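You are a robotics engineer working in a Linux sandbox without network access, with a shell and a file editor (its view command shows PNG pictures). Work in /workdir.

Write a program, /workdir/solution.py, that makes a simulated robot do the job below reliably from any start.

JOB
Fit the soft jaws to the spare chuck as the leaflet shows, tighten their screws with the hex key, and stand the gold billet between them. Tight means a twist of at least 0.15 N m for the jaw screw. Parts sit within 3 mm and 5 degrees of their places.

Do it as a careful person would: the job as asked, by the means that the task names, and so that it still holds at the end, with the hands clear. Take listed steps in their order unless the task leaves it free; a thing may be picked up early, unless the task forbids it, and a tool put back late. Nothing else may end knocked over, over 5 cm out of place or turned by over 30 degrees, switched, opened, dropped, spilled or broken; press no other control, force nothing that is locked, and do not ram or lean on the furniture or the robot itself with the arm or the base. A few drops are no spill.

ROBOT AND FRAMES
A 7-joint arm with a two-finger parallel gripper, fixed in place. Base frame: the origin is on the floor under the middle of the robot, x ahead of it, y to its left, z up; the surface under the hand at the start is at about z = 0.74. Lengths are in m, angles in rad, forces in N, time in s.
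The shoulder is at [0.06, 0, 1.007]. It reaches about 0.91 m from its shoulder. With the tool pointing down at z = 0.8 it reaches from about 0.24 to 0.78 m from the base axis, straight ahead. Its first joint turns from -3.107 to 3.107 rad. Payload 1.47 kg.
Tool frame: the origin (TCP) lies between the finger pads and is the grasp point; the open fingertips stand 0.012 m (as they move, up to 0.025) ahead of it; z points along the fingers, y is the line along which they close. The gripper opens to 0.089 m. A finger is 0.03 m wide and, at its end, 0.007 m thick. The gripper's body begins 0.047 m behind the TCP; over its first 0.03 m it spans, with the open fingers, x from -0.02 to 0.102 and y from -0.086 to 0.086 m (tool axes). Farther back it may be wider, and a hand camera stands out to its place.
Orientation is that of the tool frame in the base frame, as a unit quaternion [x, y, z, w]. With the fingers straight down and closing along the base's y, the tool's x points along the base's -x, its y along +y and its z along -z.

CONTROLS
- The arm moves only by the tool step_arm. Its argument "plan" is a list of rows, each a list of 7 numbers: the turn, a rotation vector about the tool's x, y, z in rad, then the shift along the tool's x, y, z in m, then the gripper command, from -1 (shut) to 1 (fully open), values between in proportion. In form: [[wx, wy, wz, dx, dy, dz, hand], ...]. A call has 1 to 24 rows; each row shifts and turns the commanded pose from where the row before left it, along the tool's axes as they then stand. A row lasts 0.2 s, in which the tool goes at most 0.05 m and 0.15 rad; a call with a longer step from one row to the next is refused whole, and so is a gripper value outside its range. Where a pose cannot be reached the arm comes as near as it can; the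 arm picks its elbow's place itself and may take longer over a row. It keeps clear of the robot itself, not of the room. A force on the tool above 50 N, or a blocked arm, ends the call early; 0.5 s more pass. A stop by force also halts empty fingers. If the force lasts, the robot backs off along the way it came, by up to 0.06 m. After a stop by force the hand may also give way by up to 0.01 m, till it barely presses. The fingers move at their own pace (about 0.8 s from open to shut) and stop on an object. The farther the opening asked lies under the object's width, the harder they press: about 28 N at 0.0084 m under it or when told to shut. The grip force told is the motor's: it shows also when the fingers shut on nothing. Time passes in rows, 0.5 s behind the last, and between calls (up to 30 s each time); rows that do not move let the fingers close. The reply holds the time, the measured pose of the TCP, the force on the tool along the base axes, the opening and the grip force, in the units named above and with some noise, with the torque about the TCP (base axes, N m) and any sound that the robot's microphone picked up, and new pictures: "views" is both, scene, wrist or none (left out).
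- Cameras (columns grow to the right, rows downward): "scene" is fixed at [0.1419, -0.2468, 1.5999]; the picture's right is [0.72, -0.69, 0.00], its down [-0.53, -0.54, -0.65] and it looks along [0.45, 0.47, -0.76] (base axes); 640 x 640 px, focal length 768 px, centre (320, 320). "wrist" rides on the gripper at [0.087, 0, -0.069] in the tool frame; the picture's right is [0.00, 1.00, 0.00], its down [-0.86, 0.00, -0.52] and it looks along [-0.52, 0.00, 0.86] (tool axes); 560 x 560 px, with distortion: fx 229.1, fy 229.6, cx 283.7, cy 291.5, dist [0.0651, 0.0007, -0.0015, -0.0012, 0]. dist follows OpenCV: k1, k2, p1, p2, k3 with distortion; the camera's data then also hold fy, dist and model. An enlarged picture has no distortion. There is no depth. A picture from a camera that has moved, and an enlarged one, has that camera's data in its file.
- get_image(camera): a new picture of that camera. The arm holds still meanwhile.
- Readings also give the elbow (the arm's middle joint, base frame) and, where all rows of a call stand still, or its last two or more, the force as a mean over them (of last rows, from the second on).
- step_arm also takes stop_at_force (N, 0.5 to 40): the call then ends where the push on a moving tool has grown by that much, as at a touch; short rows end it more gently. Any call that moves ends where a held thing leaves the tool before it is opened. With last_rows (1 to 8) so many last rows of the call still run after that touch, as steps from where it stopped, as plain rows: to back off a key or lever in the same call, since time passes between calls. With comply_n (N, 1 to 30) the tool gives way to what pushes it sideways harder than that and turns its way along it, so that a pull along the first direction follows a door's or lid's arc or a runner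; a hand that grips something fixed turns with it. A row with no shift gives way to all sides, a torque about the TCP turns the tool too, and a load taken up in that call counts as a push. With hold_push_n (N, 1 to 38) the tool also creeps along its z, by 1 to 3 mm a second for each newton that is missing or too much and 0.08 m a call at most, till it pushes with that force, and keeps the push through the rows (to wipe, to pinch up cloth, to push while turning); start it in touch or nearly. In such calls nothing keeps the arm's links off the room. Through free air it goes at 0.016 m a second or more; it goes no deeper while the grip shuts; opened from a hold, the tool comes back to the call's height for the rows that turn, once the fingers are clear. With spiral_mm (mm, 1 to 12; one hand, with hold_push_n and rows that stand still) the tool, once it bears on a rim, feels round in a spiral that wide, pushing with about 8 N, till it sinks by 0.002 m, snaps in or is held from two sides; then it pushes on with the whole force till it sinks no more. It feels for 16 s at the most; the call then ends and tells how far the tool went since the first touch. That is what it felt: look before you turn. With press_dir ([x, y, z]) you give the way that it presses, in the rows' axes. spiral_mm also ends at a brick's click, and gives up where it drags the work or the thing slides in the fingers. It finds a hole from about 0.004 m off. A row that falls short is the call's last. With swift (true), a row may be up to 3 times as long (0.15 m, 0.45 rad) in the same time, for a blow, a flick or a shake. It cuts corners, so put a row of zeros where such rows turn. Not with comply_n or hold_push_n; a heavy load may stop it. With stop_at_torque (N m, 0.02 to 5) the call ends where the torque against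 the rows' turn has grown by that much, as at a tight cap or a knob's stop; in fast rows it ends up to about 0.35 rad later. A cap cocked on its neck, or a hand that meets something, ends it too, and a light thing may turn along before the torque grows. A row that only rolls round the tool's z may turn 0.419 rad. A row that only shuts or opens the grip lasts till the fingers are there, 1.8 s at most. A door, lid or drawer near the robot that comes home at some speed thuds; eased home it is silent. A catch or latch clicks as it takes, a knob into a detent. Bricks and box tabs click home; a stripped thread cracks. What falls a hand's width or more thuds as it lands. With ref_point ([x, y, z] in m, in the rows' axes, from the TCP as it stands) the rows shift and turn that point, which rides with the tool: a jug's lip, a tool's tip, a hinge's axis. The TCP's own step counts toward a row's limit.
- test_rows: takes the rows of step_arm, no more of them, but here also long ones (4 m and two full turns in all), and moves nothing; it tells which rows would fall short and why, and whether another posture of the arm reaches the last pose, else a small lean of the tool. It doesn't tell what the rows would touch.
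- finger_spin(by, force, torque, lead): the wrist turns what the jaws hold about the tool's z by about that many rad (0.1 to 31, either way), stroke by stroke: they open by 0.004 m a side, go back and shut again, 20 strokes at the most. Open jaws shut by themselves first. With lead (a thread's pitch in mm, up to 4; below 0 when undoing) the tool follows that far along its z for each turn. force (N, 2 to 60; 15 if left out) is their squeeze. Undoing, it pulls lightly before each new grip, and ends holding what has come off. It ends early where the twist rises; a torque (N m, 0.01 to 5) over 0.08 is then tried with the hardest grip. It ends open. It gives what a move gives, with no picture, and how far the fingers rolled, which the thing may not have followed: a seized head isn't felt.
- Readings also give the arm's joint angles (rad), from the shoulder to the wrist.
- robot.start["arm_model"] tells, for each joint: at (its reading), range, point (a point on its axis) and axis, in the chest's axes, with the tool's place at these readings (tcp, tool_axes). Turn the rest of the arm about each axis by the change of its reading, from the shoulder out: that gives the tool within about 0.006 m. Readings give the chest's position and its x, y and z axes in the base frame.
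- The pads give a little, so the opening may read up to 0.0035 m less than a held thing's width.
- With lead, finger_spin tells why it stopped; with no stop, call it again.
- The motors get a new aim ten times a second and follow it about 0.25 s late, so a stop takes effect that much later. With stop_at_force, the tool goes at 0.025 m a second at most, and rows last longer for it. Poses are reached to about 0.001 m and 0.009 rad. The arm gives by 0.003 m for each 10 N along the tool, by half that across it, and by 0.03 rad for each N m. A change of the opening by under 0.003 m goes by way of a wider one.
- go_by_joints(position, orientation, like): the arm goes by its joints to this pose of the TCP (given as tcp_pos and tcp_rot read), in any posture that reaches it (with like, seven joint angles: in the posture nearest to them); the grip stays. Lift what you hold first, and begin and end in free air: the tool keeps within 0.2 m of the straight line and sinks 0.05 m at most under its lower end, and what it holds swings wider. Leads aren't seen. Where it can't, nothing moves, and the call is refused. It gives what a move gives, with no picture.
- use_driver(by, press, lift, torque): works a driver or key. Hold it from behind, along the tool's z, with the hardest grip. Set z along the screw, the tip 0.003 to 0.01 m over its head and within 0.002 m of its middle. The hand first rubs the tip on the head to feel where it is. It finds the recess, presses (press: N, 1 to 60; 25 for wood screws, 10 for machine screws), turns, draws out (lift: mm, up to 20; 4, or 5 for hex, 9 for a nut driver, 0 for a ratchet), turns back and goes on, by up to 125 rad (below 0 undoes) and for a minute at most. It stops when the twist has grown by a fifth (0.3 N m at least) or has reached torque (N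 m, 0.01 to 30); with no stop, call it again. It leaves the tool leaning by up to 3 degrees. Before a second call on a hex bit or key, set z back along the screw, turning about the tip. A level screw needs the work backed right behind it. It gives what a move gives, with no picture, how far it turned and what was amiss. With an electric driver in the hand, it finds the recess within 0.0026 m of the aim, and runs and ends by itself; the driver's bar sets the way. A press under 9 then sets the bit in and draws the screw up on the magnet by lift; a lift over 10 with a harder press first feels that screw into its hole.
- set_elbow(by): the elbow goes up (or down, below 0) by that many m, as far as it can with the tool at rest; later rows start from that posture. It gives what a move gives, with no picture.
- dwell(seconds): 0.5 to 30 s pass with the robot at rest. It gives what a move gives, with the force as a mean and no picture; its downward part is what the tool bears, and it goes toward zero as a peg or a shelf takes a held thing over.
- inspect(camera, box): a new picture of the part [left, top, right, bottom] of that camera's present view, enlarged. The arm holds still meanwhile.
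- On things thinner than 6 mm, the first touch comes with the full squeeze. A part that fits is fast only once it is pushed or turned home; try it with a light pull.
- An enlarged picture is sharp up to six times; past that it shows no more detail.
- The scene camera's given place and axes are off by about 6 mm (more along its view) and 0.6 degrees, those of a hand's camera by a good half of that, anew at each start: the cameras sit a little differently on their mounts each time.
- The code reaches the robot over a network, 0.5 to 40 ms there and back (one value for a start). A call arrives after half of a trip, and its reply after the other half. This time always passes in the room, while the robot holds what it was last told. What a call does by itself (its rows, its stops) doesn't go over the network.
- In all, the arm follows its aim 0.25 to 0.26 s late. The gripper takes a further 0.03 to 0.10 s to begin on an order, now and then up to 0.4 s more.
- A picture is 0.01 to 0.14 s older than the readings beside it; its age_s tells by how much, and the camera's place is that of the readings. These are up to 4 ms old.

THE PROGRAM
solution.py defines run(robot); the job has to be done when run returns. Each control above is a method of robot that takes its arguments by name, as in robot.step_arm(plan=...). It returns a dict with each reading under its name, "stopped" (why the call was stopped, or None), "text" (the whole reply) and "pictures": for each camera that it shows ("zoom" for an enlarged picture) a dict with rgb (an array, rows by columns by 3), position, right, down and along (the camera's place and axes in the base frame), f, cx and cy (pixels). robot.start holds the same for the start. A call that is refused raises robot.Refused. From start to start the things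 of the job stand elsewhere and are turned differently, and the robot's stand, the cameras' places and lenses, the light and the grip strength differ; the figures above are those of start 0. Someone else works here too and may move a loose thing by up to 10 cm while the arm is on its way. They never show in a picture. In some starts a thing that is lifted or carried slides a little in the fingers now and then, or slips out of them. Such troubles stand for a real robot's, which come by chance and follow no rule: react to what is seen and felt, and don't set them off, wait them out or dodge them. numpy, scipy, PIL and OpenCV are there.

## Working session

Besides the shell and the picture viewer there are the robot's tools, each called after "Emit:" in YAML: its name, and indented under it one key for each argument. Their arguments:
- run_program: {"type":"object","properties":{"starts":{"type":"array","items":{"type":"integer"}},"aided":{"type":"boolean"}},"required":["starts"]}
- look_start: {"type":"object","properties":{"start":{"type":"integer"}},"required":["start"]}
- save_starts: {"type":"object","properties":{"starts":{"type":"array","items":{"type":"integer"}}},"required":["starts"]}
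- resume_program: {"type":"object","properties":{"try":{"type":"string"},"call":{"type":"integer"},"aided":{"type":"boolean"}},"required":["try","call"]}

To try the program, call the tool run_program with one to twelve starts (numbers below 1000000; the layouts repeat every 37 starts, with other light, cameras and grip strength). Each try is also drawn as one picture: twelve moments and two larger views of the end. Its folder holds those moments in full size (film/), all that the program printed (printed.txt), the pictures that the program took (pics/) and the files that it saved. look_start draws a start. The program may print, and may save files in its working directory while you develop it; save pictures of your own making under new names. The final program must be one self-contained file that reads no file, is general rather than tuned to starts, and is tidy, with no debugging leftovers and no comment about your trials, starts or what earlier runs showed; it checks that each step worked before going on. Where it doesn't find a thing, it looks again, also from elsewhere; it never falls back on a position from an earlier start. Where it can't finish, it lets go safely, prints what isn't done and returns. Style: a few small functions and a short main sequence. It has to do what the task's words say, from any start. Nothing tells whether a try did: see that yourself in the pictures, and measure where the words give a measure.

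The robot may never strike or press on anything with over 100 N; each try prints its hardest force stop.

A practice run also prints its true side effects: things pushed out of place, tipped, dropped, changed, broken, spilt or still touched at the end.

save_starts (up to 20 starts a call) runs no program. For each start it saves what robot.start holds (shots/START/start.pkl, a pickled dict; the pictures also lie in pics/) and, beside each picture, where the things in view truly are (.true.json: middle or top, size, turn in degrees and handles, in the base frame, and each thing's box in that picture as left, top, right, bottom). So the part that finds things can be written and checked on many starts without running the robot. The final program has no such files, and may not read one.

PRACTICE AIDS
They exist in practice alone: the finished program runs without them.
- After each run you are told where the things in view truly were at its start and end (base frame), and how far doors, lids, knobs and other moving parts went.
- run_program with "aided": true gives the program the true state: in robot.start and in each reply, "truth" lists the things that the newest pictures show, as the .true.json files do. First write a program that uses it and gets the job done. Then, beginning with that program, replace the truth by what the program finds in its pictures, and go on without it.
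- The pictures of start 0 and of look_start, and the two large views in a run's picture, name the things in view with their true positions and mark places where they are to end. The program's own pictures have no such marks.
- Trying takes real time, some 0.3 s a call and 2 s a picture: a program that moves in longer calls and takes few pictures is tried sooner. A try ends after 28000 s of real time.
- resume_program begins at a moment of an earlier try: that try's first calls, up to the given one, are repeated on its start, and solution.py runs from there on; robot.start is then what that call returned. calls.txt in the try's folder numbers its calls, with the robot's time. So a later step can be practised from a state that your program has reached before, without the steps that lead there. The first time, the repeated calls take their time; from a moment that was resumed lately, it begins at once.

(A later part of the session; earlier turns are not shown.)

View /workdir/runs/046_start2013/film.png

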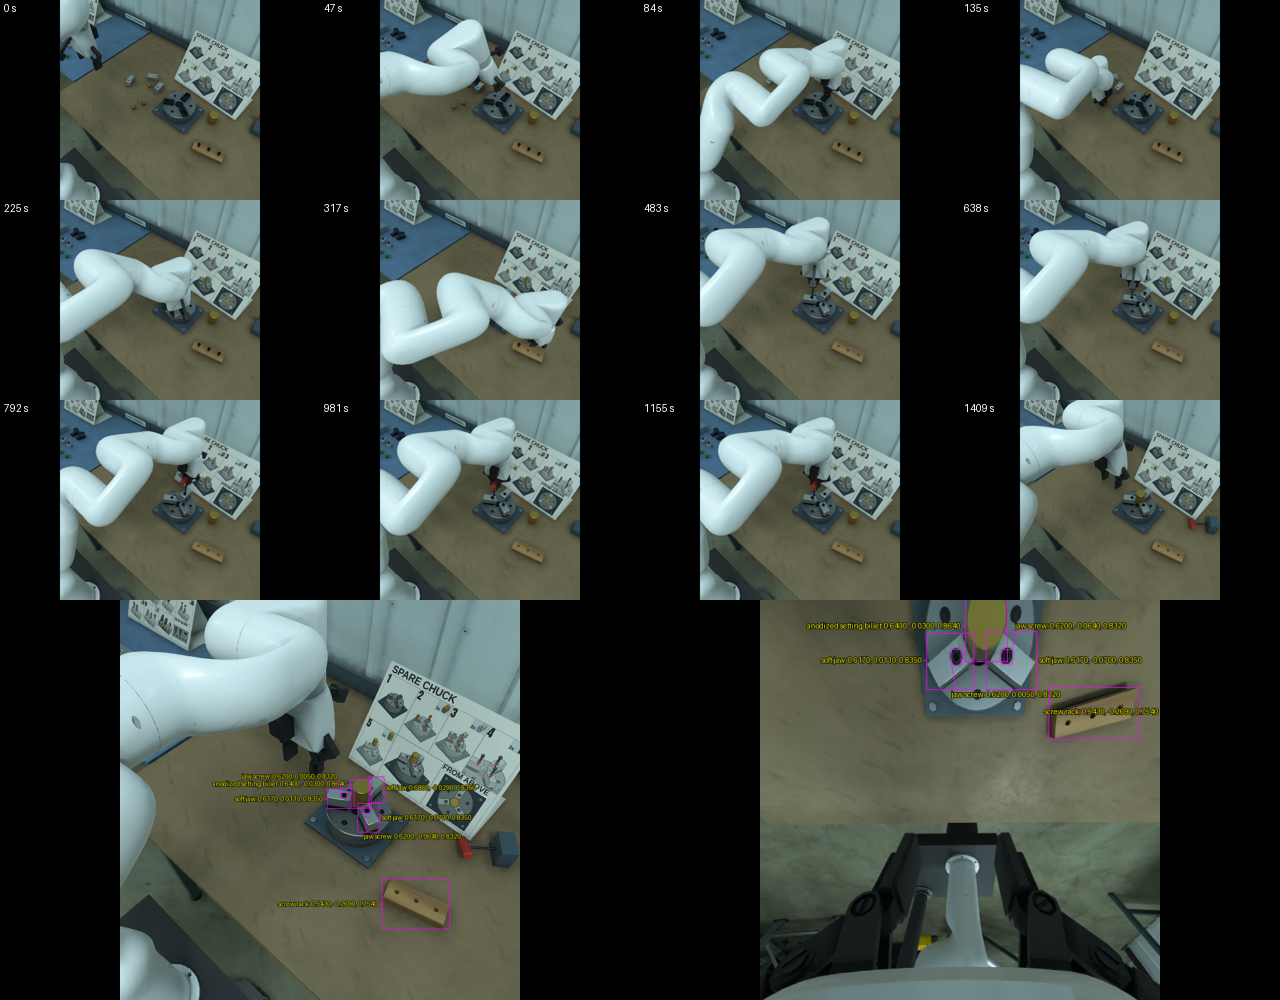

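```bash
cd /workdir; cat src/j_job.py src/i_handle.py
```

```text
# ---------------------------------------------------------------- the job

TORQUE = 0.3
STROKE = 5.2
DRIVER_DEPTH = 0.038
PATIENCE = 20


def fit_part(arm, bench, kind):
    """Bring one more thing of this kind to its place on the chuck."""
    place = take(arm, bench, kind, lambda things: choose(bench, things, variants(bench.places(kind)), SMALL_TILTS, 0.35))
    if not sits(put(arm, bench, place), place):
        raise Retry(f"the {kind.name} does not sit right")
    bench.fitted.append(place)


def plan_driver(bench, key):
    """A grasp on the hex key from straight behind, or None."""
    width, length = np.ptp(HEX_KEY.corners, axis=0)[1:]
    options = [frame([0, 0, length - DRIVER_DEPTH + fingertip(width)], pointing_down(yaw)) for yaw in (0, np.pi)]
    options = [grasp for grasp in options if usable(bench, (key.pose @ grasp)[None], width)[0]]
    return options and Plan(key, min(options, key=lambda grasp: strain(key.pose @ grasp)), width, key)


def wound_back(arm, point):
    """The hex key upright with its tip at a point, and the hand turned back for a stroke."""
    return upright(*point, heading(frame(axes=pointing_down(bearing_of(point) + STROKE / 2)) @ held(arm)))


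def ready_driver(arm, bench):
    """Have the hex key straight and deep in the hand, and know where its tip is."""
    spot = carry(bench.chuck @ upright(yaw=2 * np.pi / 3), [0.066, 0, JAW_TOP])
    for _ in range(3):
        if not arm.load:
            take(arm, bench, HEX_KEY, lambda keys: plan_driver(bench, keys[0]))
        seen = feel_tip(arm, bench, wound_back(arm, spot))
        depth = HEX_KEY.height + fingertip(arm.gap) - held(arm)[2, 3]
        if seen and abs(held(arm)[0, 2]) < 0.08 and depth > 0.018:
            return
        put_down(arm, bench)
    raise Retry("the hex key does not stay straight in the hand")


def twist_screw(arm, angle, step, torque):
    """Press on the hex key and turn it clockwise about its tip; True if the twist has grown by this torque."""
    count = round(angle / step)
    for first in range(0, count, 24):
        row = [*(-step * arm.aim[2, :3]).tolist(), 0, 0, 0, arm.hand]
        arm.act("step_arm", plan=[row] * min(count - first, 24), ref_point=held(arm)[:3, 3].tolist(),
                hold_push_n=6, stop_at_torque=torque)
        DEBUG("twist", arm)
        if arm.reply["stopped"]:
            return "torque" in arm.reply["stopped"]
    return False


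def slacken(arm):
    """Turn back bit by bit until the hex key no longer binds in the screw's socket."""
    for _ in range(6):
        if arm.reply["moment"][2] > 0.08:
            arm.move(arm.aim @ screwed(rotation=[0, 0, -0.015]))


def tighten(arm, bench, screw):
    """Run a screw down with the hex key, stroke by stroke, until it is home and tight."""
    head = carry(screw.pose, [0, 0, SCREW.height])
    for _ in range(16):
        ready_driver(arm, bench)
        seat = wound_back(arm, head) @ inv(held(arm))
        travel(arm, bench, raised(seat, 0.012))
        arm.settle(raised(seat, 0.004))
        arm.move(raised(arm.aim, -0.022), 0.002, stop_at_force=4)
        DEBUG("head", arm, head)
        tight = twist_screw(arm, STROKE, 0.11, TORQUE)
        sunk = arm.pose[2, 3] - seat[2, 3]
        slacken(arm)
        DEBUG("slack", arm, arm.reply["moment"][2])
        arm.move(raised(arm.aim, 0.012 - sunk), 0.004)
        DEBUG("lifted", arm, ((arm.pose - arm.aim)[:3, 3] * 1000).round(1), arm.reply["contact_force"])
        if tight and sunk < SCREW_HOME - SCREW_LOOSE:
            bench.tight.append(screw)
            return
    raise Retry("a screw does not come tight")


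def key_is_home(bench):
    return any(thing.kind is HEX_KEY and thing.sunk and not thing.wobbly for thing in bench.loose)


def stow_key(arm, bench):
    """Return the hex key to its holder, by way of the rack if the holder is too far for the hand as it holds the key."""
    if arm.load:
        put_down(arm, bench)
    if not key_is_home(bench):
        place = take(arm, bench, HEX_KEY, lambda keys: choose(bench, keys, next(slots(bench, HEX_KEY)), ALL_TILTS))
        bench.loose.append(put(arm, bench, place))


def to_do(bench):
    """What is still to be done, in its order: words, step and arguments."""
    steps = [(f"fit a {kind.name}", fit_part, kind) for kind in (KEY, JAW, SCREW) for _ in bench.places(kind)]
    screws = [thing for thing in bench.fitted + bench.places(SCREW) if thing.kind is SCREW]
    steps += [("tighten a screw", tighten, screw) for screw in screws if screw not in bench.tight]
    steps += [("put the hex key back", stow_key)] * (not key_is_home(bench))
    return steps + [("stand the billet between the jaws", fit_part, BILLET)] * len(bench.places(BILLET))


def work(arm, bench):
    """Do the steps one by one; after a mishap, look over the bench anew and free the hand before going on."""
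    mishaps, known = 0, False
    while to_do(bench) and mishaps < PATIENCE:
        try:
            if not known:
                if arm.load:
                    put_down(arm, bench)
                withdraw(arm, bench)
                survey(arm, bench)
                known = True
            else:
                _, step, *arguments = to_do(bench)[0]
                step(arm, bench, *arguments)
                mishaps = 0
        except (Retry, ValueError, arm.robot.Refused) as mishap:
            print(f"{mishap}; looking again")
            mishaps, known = mishaps + 1, False


def let_go(arm, bench):
    """Set down whatever is still held, as a last resort right under the hand, and lift the hand clear."""
    with suppress(Retry, ValueError, arm.robot.Refused):
        if arm.load:
            put_down(arm, bench)
    if arm.load:
        arm.move(raised(arm.aim, -0.4), stop_at_force=4)
        arm.grip(arm.gap + SPARE)
    withdraw(arm, bench)


def run(robot):
    arm = Arm(robot)
    chuck = find_chuck(arm)
    if not chuck:
        print("Nothing is done: the chuck was not found.")
        return
    bench = Bench(chuck)
    work(arm, bench)
    let_go(arm, bench)
    print("Not done: " + ", ".join(words for words, *_ in to_do(bench)) if to_do(bench) else "Done.")
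# ---------------------------------------------------------------- handling

def relocate(arm, thing, span=0.008, least=0.45):
    """Look closely at a thing that should be here, and measure where it is."""
    view = arm.look_at(thing.corners(), span + 0.007)
    yaws = np.arange(-0.24, 0.25, 0.08) if thing.kind.turns else [0]
    found = search([view], [thing.moved(0, 0, 0, yaw) for yaw in yaws], span * (1 + thing.wobbly), 0.001)
    found, share = refine([view], found)
    DEBUG("relocate", arm, thing, found, share)
    if share < least:
        raise Retry(f"the {thing.kind.name} is not where it should be")
    return found


def see_tip(arm, shaft):
    """Where the end of the hex key's shaft shows on its support, and whether it shows clearly."""
    view, foot = arm.look_at(shaft.corners()[:6], 0.025), shaft.pose[:3, 3]
    ahead = view.project(foot) - view.project(shaft.middle())
    ahead /= norm(ahead)
    end = view.project(foot) + ahead * 0.003 / view.grain(foot)
    (offset,), (strength,) = find_steps(view, "dark", end[None], ahead[None], 0.014 / view.grain(foot))
    if strength < 0.06:
        return foot, False
    shift = view.point_at(end + offset * ahead, foot[2]) - view.point_at(end, foot[2])
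    found, share = refine([view], shaft.moved(*shift), (0.0012, 0.0005))
    DEBUG("relocate", arm, shaft, found, share)
    return found.pose[:3, 3], share > 0.15


def feel_tip(arm, bench, key):
    """Stand the hex key like this on a flat spot and measure how it has slid and pitched; False if its tip is hidden."""
    seat = key @ inv(held(arm))
    travel(arm, bench, raised(seat, 0.022))
    if arm.move(raised(seat, -0.008), 0.005, stop_at_force=4):
        raise Retry("the hex key's tip met nothing")
    was = arm.pose @ held(arm)
    was = raised(was, key[2, 3] - was[2, 3])
    arm.load = Thing(HEX_KEY, inv(arm.pose) @ was)
    tip, seen = see_tip(arm, Thing(SHAFT, was))
    axis = Thing(HEX_KEY, was).core() - tip
    arm.load = Thing(HEX_KEY, inv(arm.pose) @ frame(tip, turn(np.cross(was[:3, 2], axis / norm(axis))) @ was[:3, :3]))
    DEBUG("tip", arm, was, arm.pose @ arm.load.pose)
    arm.move(raised(arm.aim, 0.022), 0.012)
    return seen


def held(arm):
    """The load in tool terms, if it is still there."""
    if not arm.load:
        raise Retry("the hand has lost its load")
    return arm.load.pose


def backed(pose, height):
    """A tool pose drawn back as near to straight up as the flat of the fingers allows."""
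    return frame(height * (np.array([0, 0, 1]) - pose[2, 1] * pose[:3, 1])) @ pose


def pick(arm, bench, plan):
    """Take a thing up."""
    kind = plan.thing.kind
    arm.grip(plan.width + SPARE)
    if arm.askew():
        withdraw(arm, bench)
    travel(arm, bench, backed(plan.thing.pose @ plan.grasp, HOVER))
    bench.loose.remove(plan.thing)
    bench.handled.add(kind)
    bench.origin = plan.thing if kind is JAW and cant(plan.thing) > 0.1 else relocate(arm, plan.thing)
    goal = bench.origin.pose @ plan.grasp
    arm.settle(backed(goal, HOVER), within=0.002)
    bench.snags.append(goal)
    if not arm.move(backed(goal, 0.001), stop_at_force=5) or not arm.settle(goal):
        raise Retry(f"the fingers met something on the way to the {kind.name}")
    miss = inv(arm.pose) @ goal
    arm.grip(0)
    DEBUG("grip", arm, plan)
    if not -0.004 < arm.gap - plan.width < 0.002:
        arm.grip(max(arm.gap, plan.width) + SPARE)
        raise Retry(f"the fingers did not close on the {kind.name}")
    bench.snags.pop()
    pitch = Rotation.from_matrix(miss[:3, :3]).as_rotvec() * [0, 1, 0]
    arm.load = Thing(kind, screwed(miss[:3, 3] * [1, 0, 1], pitch) @ inv(plan.grasp))
    if kind is HEX_KEY and bench.key_yaw is None:
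        bench.key_yaw = heading(bench.origin.pose)
    lift = np.array(line(arm.aim, raised(goal, max(HOVER, plan.thing.sunk + 0.042)), 0.012))
    if not arm.follow(lift[norm(wrists(lift), axis=1) < REACH + 0.003]) or not arm.load:
        raise Retry(f"the {kind.name} did not come up")


def lower(arm, seat, depth):
    """Lower the load into a seat of this depth, feeling for the seat if it catches; True if it went in."""
    def short():
        return arm.pose[2, 3] - seat[2, 3]

    slack = min(0.65 * depth, 0.008) if depth else 0.03
    if arm.move(raised(seat, depth + 0.005), stop_at_force=5):
        arm.settle(raised(seat, depth + 0.004))
        arm.move(raised(arm.aim, -depth - 0.008), 0.002, stop_at_force=5)
    DEBUG("lowered", arm, seat)
    for width in (3, 6):
        if depth and arm.load and short() > slack:
            arm.act("step_arm", plan=[[0, 0, 0, 0, 0, 0, arm.hand]] * 10, hold_push_n=8, spiral_mm=width,
                    press_dir=(-arm.pose[2, :3]).tolist())
            DEBUG("spiral", arm, seat)
    return arm.load and short() < slack


def aim_at_hole(arm, bench, goal, stand):
    """Look past the load at the stand of a place; returns the place as it then is."""
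    axes = (goal.pose @ inv(held(arm)))[:3, :3]
    if not visit(arm, bench, np.array([arm.viewpoint(stand.middle(), axes, d) for d in np.arange(0.18, 0.4, 0.02)])):
        travel(arm, bench, raised(goal.pose @ inv(held(arm)), HOVER))
    bench.loose.remove(stand)
    try:
        found = relocate(arm, stand, least=0.6)
    except Retry:
        bench.loose += spot(bench, [arm.look_at(stand.corners(), 0.11)], stand.kind)[:1]
        raise
    bench.loose.append(found)
    goal = replace(goal, pose=frame(carry(found.pose @ inv(stand.pose), goal.pose[:3, 3]), goal.pose[:3, :3]))
    sight = np.linspace(arm.camera[:3, 3], held(arm)[:3, 3], 100)
    if goal.kind is HEX_KEY and distances(sight, arm.load.solids())[:, 0].min() > 0.001:
        aside = min(0.015 * axes[:, 1], -0.015 * axes[:, 1], key=lambda shift: shift @ (goal.middle() - SHOULDER))
        feel_tip(arm, bench, frame(aside + [0, 0, goal.sunk]) @ goal.pose)
    return goal


def skirt_bore(arm, bench, over):
    """Take the load round to the side of the chuck where it is to be; the fingers can fetch nothing out of the bore."""
    here, there = [complex(*(pose - bench.chuck)[:2, 3]) for pose in (arm.pose @ held(arm), over)]
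    around = np.angle(here / there)
    if abs(around) > 1.2:
        aside = 0.11 * np.exp(1j * (np.angle(there) + 0.9 * np.sign(around))) - there
        visit(arm, bench, frame([[aside.real, aside.imag, z] for z in (0, 0.02, 0.04)]) @ over @ inv(held(arm)))


def put(arm, bench, goal):
    """Carry the load to a place, seat it there and let go; returns it as it is then seen."""
    height = min(goal.sunk + 0.02, HOVER) if goal.sunk else HOVER
    if bench.stand_of(goal):
        goal = aim_at_hole(arm, bench, goal, bench.stand_of(goal))
    elif goal.sunk and goal.kind in (KEY, SCREW):
        skirt_bore(arm, bench, raised(goal.pose, height))
    seat = goal.pose @ inv(held(arm))
    travel(arm, bench, raised(seat, height))
    seated = lower(arm, seat, goal.sunk)
    if seated:
        arm.grip(arm.gap + SPARE)
    arm.move(raised(arm.aim, HOVER - max(arm.aim[2, 3] - seat[2, 3], 0)), 0.012)
    if not seated:
        raise Retry(f"the {goal.kind.name} did not go into its place")
    return relocate(arm, settled(goal))


def settled(thing):
    """How a thing that is let go like this comes to rest."""
    if thing.kind is SCREW and 0 < thing.sunk < 0.02:
        return Thing(SCREW, raised(thing.pose, -DROP_IN), thing.sunk + DROP_IN)
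    if cant(thing) < 0.2:
        return thing
    axis = np.abs(thing.pose[2, :3]).argmax()
    hinge = np.cross(thing.pose[:3, axis] * np.sign(thing.pose[2, axis]), [0, 0, 1])
    edge = thing.corners()[thing.corners()[:, 2].argmin()]
    return Thing(thing.kind, screwed(edge, hinge * cant(thing) / norm(hinge)) @ frame(-edge) @ thing.pose)


def haven(arm, bench, rank):
    """A place for the load: for the first three ranks in a stand or where it came from, else on the bare table."""
    def easiest(places):
        seats = {place: place.pose @ inv(arm.load.pose) for place in places}
        places = [place for place, seat in seats.items() if strain(seat) < np.inf and usable(bench, seat[None], arm.gap)[0]]
        return sorted(places, key=lambda place: strain(seats[place]))[:1]

    load = Thing(arm.load.kind, arm.pose @ arm.load.pose)
    homes = [*(slots(bench, load.kind) if arm.gap > THIN else ()), [] if bench.origin.sunk else [bench.origin]]
    options = [place for places in homes if rank < 3 for place in easiest(places)]
    if not options:
        anywhere = resting(load.kind, free_spot(bench, load), Rotation.from_matrix(load.pose[:3, :3]).as_rotvec())
        options = easiest([anywhere.moved(0, 0, 0, yaw) for yaw in np.arange(0, 6.28, 0.5)])
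    if not options:
        raise Retry(f"there is no place to put the {load.kind.name} down")
    return options[rank % len(options)]


def put_down(arm, bench):
    """Free the hand, with two tries at each place."""
    for attempt in range(8):
        try:
            bench.loose.append(put(arm, bench, haven(arm, bench, attempt // 2)))
            return
        except Retry:
            if not arm.load or attempt == 7:
                raise


def drag(arm, bench, thing):
    """Press on a thing that the fingers cannot get round, drag it to a better place and see how it then lies."""
    bench.nooks.append(thing.middle())
    plan = not thing.sunk and plan_drag(bench, thing)
    if not plan:
        bench.snags.clear()
        raise Retry(f"there is no way to take the {thing.kind.name}")
    touch, shift = plan
    arm.grip(0)
    travel(arm, bench, raised(touch, HOVER))
    bench.loose.remove(thing)
    bench.handled.add(thing.kind)
    bench.snags.append(touch)
    if not arm.move(raised(touch, -0.010), 0.005, stop_at_force=3):
        row = [0, 0, 0, *(shift @ arm.aim[:3, :3] / 24).tolist(), arm.hand]
        arm.act("step_arm", plan=[row] * 24, hold_push_n=4, press_dir=(-arm.aim[2, :3]).tolist(), stop_at_force=15)
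    DEBUG("dragged", arm, (shift * 1000).round(), ((arm.pose - touch)[:3, 3] * 1000).round(), f"tilt {np.degrees(np.arccos(-touch[2,2])):.0f}")
    arm.move(raised(arm.aim, HOVER), 0.012)
    track_down(arm, bench, thing.kind, [thing.moved(*shift * (0.5 if thing.kind is SCREW else 1))])


def take(arm, bench, kind, planner):
    """Take up a thing of this kind as the planner says; if it finds no way, first bring the thing to a handier place."""
    for _ in range(6):
        things = bench.nearest(kind)
        standing = [thing for thing in things if thing.stands_up()]
        plan = standing and planner(standing)
        if plan:
            pick(arm, bench, plan)
            return plan.goal
        plan = plan_stopover(bench, things[0])
        if plan:
            pick(arm, bench, plan)
            bench.loose.append(put(arm, bench, plan.goal))
        else:
            drag(arm, bench, things[0])
    raise Retry(f"the {kind.name} could not be taken up")
```

```bash
cd /workdir; cat src/g_survey.py; diff tmp/final_a.py tmp/final_b.py
```

```text
# ---------------------------------------------------------------- the bench

class Bench:
    """What is known of the bench. The chuck's x axis points away from the robot, towards the leaflet."""

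    def __init__(self, chuck):
        away = bearing_of(chuck.pose[:3, 3])
        self.chuck = max((chuck.pose @ upright(yaw=k * 2 * np.pi / 3) for k in range(3)),
                         key=lambda pose: np.cos(heading(pose) - away))
        self.table = self.chuck[2, 3] + TABLE
        self.loose, self.fitted, self.tight, self.leaflet = [], [], [], []
        self.snags = []           # tool poses that have failed
        self.nooks = []           # points at which a thing could not be taken
        self.handled, self.origin, self.key_yaw = set(), None, None
        self.fixed = [solid(self.chuck @ frame([0, 0, TABLE - 0.5]), [2, 2, 0.5]),
                      solid(self.chuck @ frame([0, 0, TABLE]), [0.091, 0.104, 0.013]),
                      *[solid(self.chuck @ frame([x, y, TABLE]), [0.008, 0.008, 0.020], rounded=True)
                        for x in (-0.076, 0.076) for y in (-0.088, 0.088)],
                      solid(self.chuck @ frame([0, 0, TABLE]), [0.085, 0.085, -TABLE], rounded=True),
                      *Thing(CHUCK, self.chuck).solids()]

    def places(self, kind):
        """The places on the chuck that still lack a thing of this kind."""
        if kind not in PLACES:
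            return []
        out, foot, sunk = PLACES[kind]
        places = [Thing(kind, self.chuck @ upright(yaw=k * 2 * np.pi / 3) @ frame([out, 0, foot]), sunk)
                  for k in range(STOCK[kind])]
        return [place for place in places
                if not any(thing.kind is kind and apart(thing.pose, place.pose)[0] < 0.02 for thing in self.fitted)]

    def missing(self, kind):
        return STOCK[kind] - sum(thing.kind is kind for thing in self.loose + self.fitted)

    def nearest(self, kind):
        """The loose things of a kind, the nearest first; while one lies on the chuck, the others wait."""
        things = [thing for thing in self.loose if thing.kind is kind]
        if not things:
            raise Retry(f"no loose {kind.name} is to be seen")
        on_chuck = [thing for thing in things if thing.middle()[2] > self.chuck[2, 3]]
        return sorted(on_chuck or things, key=lambda thing: norm(thing.middle() - SHOULDER))

    def holes(self, kind):
        """The floors of the holes in the stand of this kind."""
        return [carry(stand.pose, [x, 0, HOLE_FLOOR]) for stand in self.loose if stand.kind is kind for x in kind.holes]

    def stand_of(self, thing):
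        """The stand in which a thing is, or None."""
        stands = [stand for stand in self.loose if stand.kind.holes and thing.sunk]
        return next((stand for stand in stands if distances(thing.pose[:3, 3], stand.solids()).min() == 0), None)

    def bears(self, thing):
        """Whether a thing can rest like this: in a hole that takes it, or on something but not in it."""
        if thing.sunk:
            stand = self.stand_of(thing)
            return thing.pose[2, 3] > self.chuck[2, 3] or bool(stand and stand.kind is thing.kind.stand)
        skin, cores = carry(thing.pose, thing.kind.skin), np.array([thing.core(), thing.middle()])
        others = self.fixed if thing.kind.holes else self.solids()
        return distances(skin, others).min() < 0.005 and distances(cores, others).min(1).max() > 0

    def levels(self, thing):
        """The heights of the supports round a thing."""
        around = [thing.middle() + [x, y, 0] for x, y in product((-0.015, 0, 0.015), repeat=2)]
        plumbs = np.array([[[x, y, self.table + z] for z in np.arange(0.13, -0.001, -0.001)] for x, y, _ in around])
        inside = distances(plumbs, self.solids()).min(2) < 0.0002
        return np.unique(plumbs[0, inside.argmax(1), 2])

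    def solids(self, but=None):
        things = [thing for thing in self.loose + self.fitted if thing is not but]
        return self.fixed + self.leaflet + [s for thing in things for s in thing.solids()]

    def rivals(self, kind):
        """The known loose things whose room a thing of this kind cannot share."""
        return [thing for thing in self.loose if not (thing.sunk if kind.holes else thing.kind.holes)]

    def clearance(self, poses, points, margins, but=None, slack=0.0):
        """For each tool pose, how much room these points of the hand have to spare, up to 0.03 m."""
        solids, placed = self.solids(but), carry(poses, points)
        reach = norm(placed - placed.mean(0), axis=2).max(0) + margins + 0.03
        near = distances(placed.mean(0), solids, slack) < reach[:, None]
        solids = solids[:1] + [solids[k] for k in np.flatnonzero(near.any(0))]
        room = distances(placed[:, near.any(1)], solids, slack).min(2) - margins[near.any(1)]
        return room.min(1, initial=0.03)

    def ground(self, view, pixel, kind):
        """The height of the support that a pixel shows; None if it shows the leaflet or a rival of this kind."""
        ray = np.linspace(view.point_at(pixel, self.table + 0.26), view.point_at(pixel, self.table - 0.0005), 261)
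        rivals = [s for thing in self.rivals(kind) for s in thing.solids()]
        if distances(ray[:210 if kind in self.handled else None], self.leaflet).min() < 0.002:
            return None
        if rivals and distances(ray, rivals).min() < 0.002:
            return None
        supports = self.fixed + [s for thing in self.fitted for s in thing.solids()]
        return ray[np.argmax(distances(ray, supports).min(1) == 0), 2] + 0.0005


def find_leaflet(bench, views):
    """The leaflet's leaning face as an obstacle."""
    guess = Thing(LEAFLET, bench.chuck @ frame([0.15, 0, TABLE]))
    found = search(views[1:2], [guess.moved(0, 0, 0, yaw) for yaw in np.arange(-0.5, 0.5, 0.04)], 0.17, 0.006)
    found, _ = refine(views, found, (0.008, 0.003))
    return solid(found.pose @ screwed(rotation=[0, 0.558, 0]) @ frame([0.08, 0, 0.156]), [0.082, 0.213, 0.158])


def glow(view, kind, table):
    """How much the tint of this kind stands out round each pixel, at about its size, and that size in pixels."""
    corners, tint = kind.parts[0]
    size = np.sqrt(np.prod(np.sort(np.ptp(corners, axis=0))[1:])) / view.grain(view.point_at(view.centre, table))
    image = np.nan_to_num(view.tint(tint) - np.nanmedian(view.tint(tint)))
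    image = np.clip(image, 0, 0.4) if kind.holes else image
    return cv2.GaussianBlur(image, (0, 0), 0.35 * size) - cv2.GaussianBlur(image, (0, 0), 1.0 * size), size


def blobs(image, size):
    """The peaks of a glow, the highest first."""
    peaks = np.argwhere((image == cv2.dilate(image, np.ones((int(size) | 1,) * 2))) & (image > 0.05))
    return [peak[::-1] + 0.5 for peak in sorted(peaks, key=lambda peak: -image[tuple(peak)])]


def sightings(bench, views, kind):
    """View, pixel and height of the support for each blob of this kind; a fallen thing may lie higher than it seems."""
    glows = [glow(view, kind, bench.table) for view in views]
    for view, own in zip(views, glows):
        grounds = [(pixel, bench.ground(view, pixel, kind)) for pixel in blobs(*own)]
        for pixel, z in [(pixel, z) for pixel, z in grounds if z and ways_to_lie(bench, kind, z)][:8]:
            yield view, pixel, z
            ray = np.linspace(view.point_at(pixel, z), view.point_at(pixel, bench.chuck[2, 3] + 0.17), 100)
            agreed = sum(np.nan_to_num(sample(image, other.project(ray)[None])[0])
                         for other, (image, _) in zip(views, glows))
            level = ray[agreed.argmax(), 2] - np.ptp(kind.parts[0][0], axis=0).min() / 2
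            if kind in bench.handled and level > z + 0.015 and agreed.max() > 1.3 * agreed[0]:
                yield view, pixel, level


def guesses(bench, views, kind, pixel, ground):
    """For each way that a thing of this kind may lie on this ground, its best match near a pixel of the first view."""
    for rotation in ways_to_lie(bench, kind, ground):
        thing, slender = resting(kind, [0, 0, ground], rotation), kind is SCREW and any(rotation)
        mark = thing.middle() if slender else thing.shapes()[0][0].mean(0)
        thing = Thing(kind, frame(-mark) @ thing.pose, thing.sunk)
        size = 1.3 * kind.height if slender else np.ptp(kind.parts[0][0], axis=0).max()
        turns = 1 if any(rotation) and kind is not KEY else kind.turns
        turned = [replace(thing, pose=upright(*views[0].point_at(pixel, mark[2]), yaw) @ thing.pose)
                  for yaw in (np.arange(0, 2 * np.pi / turns, 0.17) if turns else [0])]
        found = search(views, turned, 0.36 * size, min(0.06 * size, 0.002 if slender else 1))
        yield from [found, found.moved(0, 0, 0, np.pi)] if slender else [found]


def ways_to_lie(bench, kind, ground):
    standing = [(0, 0, 0)] if ground < bench.table + 0.002 or (kind in bench.handled and not kind.stand) else []
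    return standing + list(kind.falls if kind in bench.handled else ())


def shows(views, thing, allowance=0.0):
    return contrasts(views, thing).max() + allowance > (0.8 if thing.kind is SCREW else 0.42 if thing.kind.holes else 0.62)


def spot(bench, views, kind):
    """The things of this kind in these views that lie clear of all things known so far, the clearest first.

    Of a kind that may have fallen, poor matches count too.
    """
    rough = [(view, guess) for view, pixel, z in sightings(bench, views, kind)
             for guess in guesses(bench, [view], kind, pixel, z)]
    rough.sort(key=lambda pair: -contrasts(pair[:1], pair[1], 0.003)[0])
    matches = [refine([view], guess, (0.003, 0.0015))[0] for view, guess in rough[:32]]
    things = []
    for thing in sorted(matches, key=lambda thing: -np.maximum(contrasts(views, thing) - 0.3, 0).sum()):
        taken = [s for other in bench.rivals(kind) + bench.fitted + things for s in other.solids()]
        free = not taken or distances(thing.middle(), taken).min() > 0.005
        if free and (shows(views, thing, 0.3) if kind in bench.handled else shows(views, thing) and bench.bears(thing)):
            things.append(thing)
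    return things


def close_views(arm, bench, thing):
    """Close pictures of a thing from two sides, with a free line of sight as far as there is one."""
    def hidden(pose):
        eye = carry(pose, arm.camera[:3, 3])
        return distances(np.linspace(eye, middle + 0.1 * (eye - middle), 50), bench.solids()).min() < 0.004

    middle, views = thing.middle(), []
    for side in (1, -1):
        poses = [arm.viewpoint(middle, pointing_down(bearing_of(middle) + side * twist, tilt), distance)
                 for twist, tilt in ((1.4, 0.7), (0.8, 0.7), (2.0, 0.6), (1.4, 0.45), (0.4, 0.8), (0.5, 1.0), (0.7, -0.2))
                 for distance in (0.24, 0.32)]
        if visit(arm, bench, np.array(sorted(poses, key=hidden))):
            views.append(arm.look_at(thing.corners(), max(0.025, 0.45 * thing.kind.height)))
    return views


def make_out(bench, views, stray):
    """How a stray thing lies: in a place on the chuck, flat on a support or, if that matches clearly better, leaning."""
    kind, ground = stray.kind, bench.table if stray.sunk else stray.corners()[:, 2].min()
    mark = stray.shapes()[0][0].mean(0) if kind is not SCREW or stray.sunk else stray.middle()
    options = [guess for view in views for guess in guesses(bench, [view], kind, view.project(mark), ground)]
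    for level in bench.levels(stray):
        options += guesses(bench, views, kind, views[0].project(mark + [0, 0, level - ground]), level)
    options += [place for place in bench.places(kind) if norm(place.middle() - stray.middle()) < 0.03]
    options = [refine(views, option, (0.003, 0.0015, 0.0007))[0] for option in options]
    leaning = tumble(views, options)
    leaning = leaning.moved(0, 0, max(bench.table - leaning.corners()[:, 2].min(), 0))
    return max(filter(bench.bears, options + [leaning]), default=None,
               key=lambda thing: evidence(views, thing)[0] * (0.75 if thing is leaning else 1))


def is_shadow(views, thing):
    """Whether what seems a screw has the brown of the bench in all views, unlike blackened steel."""
    axis = carry(thing.pose, np.linspace([0, 0, thing.sunk], [0, 0, thing.kind.height], 20))
    return thing.kind is SCREW and all(np.mean(sample(view.tint("pale"), view.project(axis)[None]) > -0.15) < 0.25
                                       for view in views)


def track_down(arm, bench, kind, strays, lenient=True):
    """Look closely at these strays till all things of their kind are known again; if lenient, a faint match may do."""
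    def note(thing):
        places = [place for place in bench.places(kind) if sits(thing, place)]
        bench.fitted += places
        bench.loose += [] if places else [thing]

    doubtful = {}
    for stray in strays:
        views = bench.missing(kind) and close_views(arm, bench, stray)
        thing = views and make_out(bench, views, stray)
        if views: DEBUG("examine", arm, stray, thing, views, bench)
        clarity = contrasts(views, thing).mean() if thing else 0
        if clarity > (0.8 if kind is SCREW else 0.72):
            note(thing.plain())
        elif lenient and clarity > 0.6 and not is_shadow(views, thing):
            doubtful[clarity] = thing.plain()
    views = kind is JAW and bench.missing(kind) and close_views(arm, bench, Thing(CHUCK, raised(bench.chuck, 0.03)))
    thing, aligned = trace_jaw(bench, views) if views else (None, 0)
    if views: DEBUG("traced", arm, thing, aligned, views, bench)
    if aligned > 0.45:
        note(thing)
    if doubtful and bench.missing(kind):
        note(doubtful[max(doubtful)])


def sits(thing, place):
    """Whether a thing is in a place, within 3 mm and 5 degrees."""
    turns = thing.kind.turns
    error = inv(place.pose) @ thing.pose
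    return (norm(error[:3, 3]) < 0.003 and error[2, 2] > np.cos(0.087)
            and np.cos(turns * heading(error)) >= np.cos(turns * 0.087))


def overviews(arm, bench, places):
    """Pictures from high over these places of the bench."""
    for x, y in places:
        point = carry(bench.chuck, [x, y, TABLE])
        ways = [(heading(bench.chuck), 0.35), *[(bearing_of(point), tilt) for tilt in (0.6, 0.85, 0, -0.3)]]
        if visit(arm, bench, np.array([arm.viewpoint(point, pointing_down(*way), 0.42) for way in ways])):
            yield arm.photograph([114, 5, 454, 345])


def survey(arm, bench):
    """Check the known things and find the others; where one stays missing, look from further places."""
    views = []
    nearby = [(0, 0.24), (0, 0), (0.1, -0.28), (-0.06, -0.26)]
    further = [(0.1, -0.4), (-0.2, -0.42), (-0.22, 0), (-0.2, 0.42), (0.1, 0.38), (0.13, 0.05)]
    for places in (nearby, further):
        views += overviews(arm, bench, places)
        bench.leaflet = bench.leaflet or [find_leaflet(bench, views)]
        DEBUG("survey", arm, bench, views)
        bench.loose = [thing for thing in bench.loose if not thing.kind.holes and shows(views, thing)]
        for kind in filter(bench.missing, sorted(STOCK, key=lambda kind: kind in bench.handled)):
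            if kind in bench.handled:
                dropped_in = [place for place in bench.places(kind) if shows(views, place, 0.1)]
                track_down(arm, bench, kind, dropped_in + spot(bench, views, kind)[:4], lenient=places is further)
            else:
                bench.loose += spot(bench, views, kind)[:bench.missing(kind)]
        if not any(map(bench.missing, STOCK)):
            return


218a219,222
>     def bears(self):
>         """Whether the tool pushes or pulls on something."""
>         return norm(self.reply["contact_force"]) > 7
> 
226c230
<         """Go through these poses; False if the arm was stopped or fell short."""
---
>         """Go through these poses; False if the arm was stopped or fell short. A free tool shows where its aim is."""
233c237,238
<             if self.reply["stopped"] or "out of reach" in self.reply["text"] or apart(self.pose, self.aim)[0] > 0.03:
---
>             miss = apart(self.pose, self.aim)[0]
>             if self.reply["stopped"] or "out of reach" in self.reply["text"] or miss > 0.03:
235a241,242
>             if miss > 0.005 and not self.bears():
>                 self.aim = self.pose
245c252
<             if norm(self.reply["contact_force"]) > 7:
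---
>             if self.bears():
767c774,776
<         self.loose, self.fitted, self.tight, self.leaflet, self.snags = [], [], [], [], []
---
>         self.loose, self.fitted, self.tight, self.leaflet = [], [], [], []
>         self.snags = []           # tool poses that have failed
>         self.nooks = []           # points at which a thing could not be taken
961,962c970,978
< def track_down(arm, bench, kind, strays):
<     """Look closely at these strays, one by one, till all things of their kind are known again."""
---
> def is_shadow(views, thing):
>     """Whether what seems a screw has the brown of the bench in all views, unlike blackened steel."""
>     axis = carry(thing.pose, np.linspace([0, 0, thing.sunk], [0, 0, thing.kind.height], 20))
>     return thing.kind is SCREW and all(np.mean(sample(view.tint("pale"), view.project(axis)[None]) > -0.15) < 0.25
>                                        for view in views)
> 
> 
> def track_down(arm, bench, kind, strays, lenient=True):
>     """Look closely at these strays till all things of their kind are known again; if lenient, a faint match may do."""
975c991
<         elif clarity > 0.6:
---
>         elif lenient and clarity > 0.6 and not is_shadow(views, thing):
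1005,1006c1021,1023
<     for places in ([(0, 0.24), (0, 0), (0.1, -0.28), (-0.06, -0.26)],
<                    [(0.1, -0.4), (-0.2, -0.42), (-0.22, 0), (-0.2, 0.42), (0.1, 0.38), (0.13, 0.05)]):
---
>     nearby = [(0, 0.24), (0, 0), (0.1, -0.28), (-0.06, -0.26)]
>     further = [(0.1, -0.4), (-0.2, -0.42), (-0.22, 0), (-0.2, 0.42), (0.1, 0.38), (0.13, 0.05)]
>     for places in (nearby, further):
1013c1030
<                 track_down(arm, bench, kind, dropped_in + spot(bench, views, kind)[:4])
---
>                 track_down(arm, bench, kind, dropped_in + spot(bench, views, kind)[:4], lenient=places is further)
1226c1243,1244
<     return 10 * min(room[-1].min(), 0.035) - 4 * remote - 0.5 * norm(shift) - 0.3 * falls
---
>     cramped = sum(max(1 - norm(end - nook) / 0.06, 0) for nook in bench.nooks)
>     return 10 * min(room[-1].min(), 0.035) - 4 * remote - 0.5 * norm(shift) - 0.3 * falls - 0.15 * cramped
1321c1339
<     arm.move(backed(goal, HOVER))
---
>     arm.settle(backed(goal, HOVER), within=0.002)
1375a1394,1402
> def skirt_bore(arm, bench, over):
>     """Take the load round to the side of the chuck where it is to be; the fingers can fetch nothing out of the bore."""
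>     here, there = [complex(*(pose - bench.chuck)[:2, 3]) for pose in (arm.pose @ held(arm), over)]
>     around = np.angle(here / there)
>     if abs(around) > 1.2:
>         aside = 0.11 * np.exp(1j * (np.angle(there) + 0.9 * np.sign(around))) - there
>         visit(arm, bench, frame([[aside.real, aside.imag, z] for z in (0, 0.02, 0.04)]) @ over @ inv(held(arm)))
> 
> 
1377a1405
>     height = min(goal.sunk + 0.02, HOVER) if goal.sunk else HOVER
1379a1408,1409
>     elif goal.sunk and goal.kind in (KEY, SCREW):
>         skirt_bore(arm, bench, raised(goal.pose, height))
1381c1411
<     travel(arm, bench, raised(seat, min(goal.sunk + 0.02, HOVER) if goal.sunk else HOVER))
---
>     travel(arm, bench, raised(seat, height))
1433a1464
>     bench.nooks.append(thing.middle())
1523a1555,1561
> def slacken(arm):
>     """Turn back bit by bit until the hex key no longer binds in the screw's socket."""
>     for _ in range(6):
>         if arm.reply["moment"][2] > 0.08:
>             arm.move(arm.aim @ screwed(rotation=[0, 0, -0.015]))
> 
> 
1534a1573
>         slacken(arm)
```

```bash
cd /workdir; tail -75 runs/046_start2013/calls.txt | cut -c1-210; ls runs/046_start2013/pics | grep png | tail -14; for r in 043 044 045 046; do for d in runs/${r}_*; do echo $d $(stat -c '%y' $d/solution.py | cut -c12-19) $(stat -c '%y' $d/printed.txt | cut -c12-19) $(wc -l < $d/calls.txt); done; done
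```

```text
829 1296.8 s step_arm
830 1297.5 s step_arm
831 1298.3 s step_arm
832 1299.0 s step_arm
833 1299.7 s step_arm
834 1302.2 s step_arm
835 1305.0 s step_arm
836 1306.9 s step_arm
837 1311.3 s step_arm
838 1312.3 s dwell
839 1312.4 s inspect
840 1313.4 s step_arm
841 1315.3 s step_arm
842 1316.4 s dwell
843 1316.4 s inspect
844 1317.3 s step_arm
845 1318.1 s step_arm
846 1319.2 s step_arm
847 1319.9 s step_arm
848 1323.5 s step_arm
849 1324.4 s step_arm
850 1325.9 s step_arm
851 1326.9 s dwell
852 1327.0 s inspect
853 1330.6 s step_arm
854 1332.8 s step_arm
855 1334.9 s step_arm
856 1335.8 s step_arm
857 1336.8 s dwell
858 1336.8 s inspect
859 1337.6 s step_arm
860 1340.0 s step_arm
861 1340.8 s step_arm
862 1341.5 s step_arm
863 1342.2 s step_arm
864 1343.8 s step_arm
865 1345.6 s step_arm
866 1347.9 s step_arm
867 1349.0 s step_arm
868 1350.0 s dwell
869 1350.0 s inspect
870 1352.2 s step_arm
871 1353.0 s step_arm
872 1353.8 s step_arm
873 1354.5 s step_arm
874 1356.3 s step_arm
875 1375.4 s step_arm
876 1376.8 s step_arm
877 1378.3 s step_arm
878 1379.3 s dwell
879 1379.3 s inspect
880 1380.6 s step_arm
881 1382.7 s step_arm
882 1384.1 s step_arm
883 1385.1 s dwell
884 1385.1 s inspect
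885 1385.9 s step_arm
886 1388.3 s step_arm
887 1389.0 s step_arm
888 1389.7 s step_arm
889 1391.3 s step_arm
890 1392.9 s step_arm
891 1395.4 s step_arm
892 1396.5 s step_arm
893 1397.2 s step_arm
894 1398.0 s step_arm
895 1398.7 s step_arm
896 1402.1 s step_arm
897 1403.0 s step_arm
898 1404.4 s step_arm
899 1405.4 s dwell
900 1405.4 s inspect
901 1406.5 s step_arm
902 1408.3 s step_arm
903 1409.2 s step_arm
821_zoom.png
825_zoom.png
839_zoom.png
843_zoom.png
855_zoom.png
880_zoom.png
901_zoom.png
905_zoom.png
914_zoom.png
920_zoom.png
932_zoom.png
942_zoom.png
947_zoom.png
963_zoom.png
runs/043_start1002 15:51:02 16:13:28 684
runs/044_start1002 16:15:22 16:33:12 692
runs/045_start1002 16:56:45 17:24:17 909
runs/045_start1007 16:57:12 17:47:51 1995
runs/045_start1017 16:56:45 17:29:33 1118
runs/045_start1018 16:57:35 17:24:53 943
runs/045_start1020 16:57:10 17:24:21 944
runs/045_start1025 16:56:46 17:26:09 965
runs/045_start1031 16:57:10 17:21:41 838
runs/045_start1033 16:57:11 17:25:21 1007
runs/045_start1034 16:56:45 17:25:10 929
runs/046_start2000 17:54:11 18:20:31 923
runs/046_start2002 17:54:37 18:17:37 724
runs/046_start2004 17:54:01 18:21:20 905
runs/046_start2005 17:53:41 19:31:56 3359
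runs/046_start2007 17:54:09 18:19:25 880
runs/046_start2009 17:54:09 18:19:41 843
runs/046_start2010 17:54:34 18:21:11 942
runs/046_start2013 17:53:40 18:21:51 903
runs/046_start2018 17:54:37 18:21:31 998
runs/046_start2021 17:54:28 18:24:38 1163
runs/046_start2023 17:53:41 18:22:41 1034
runs/046_start2026 17:53:36 18:21:13 910
```

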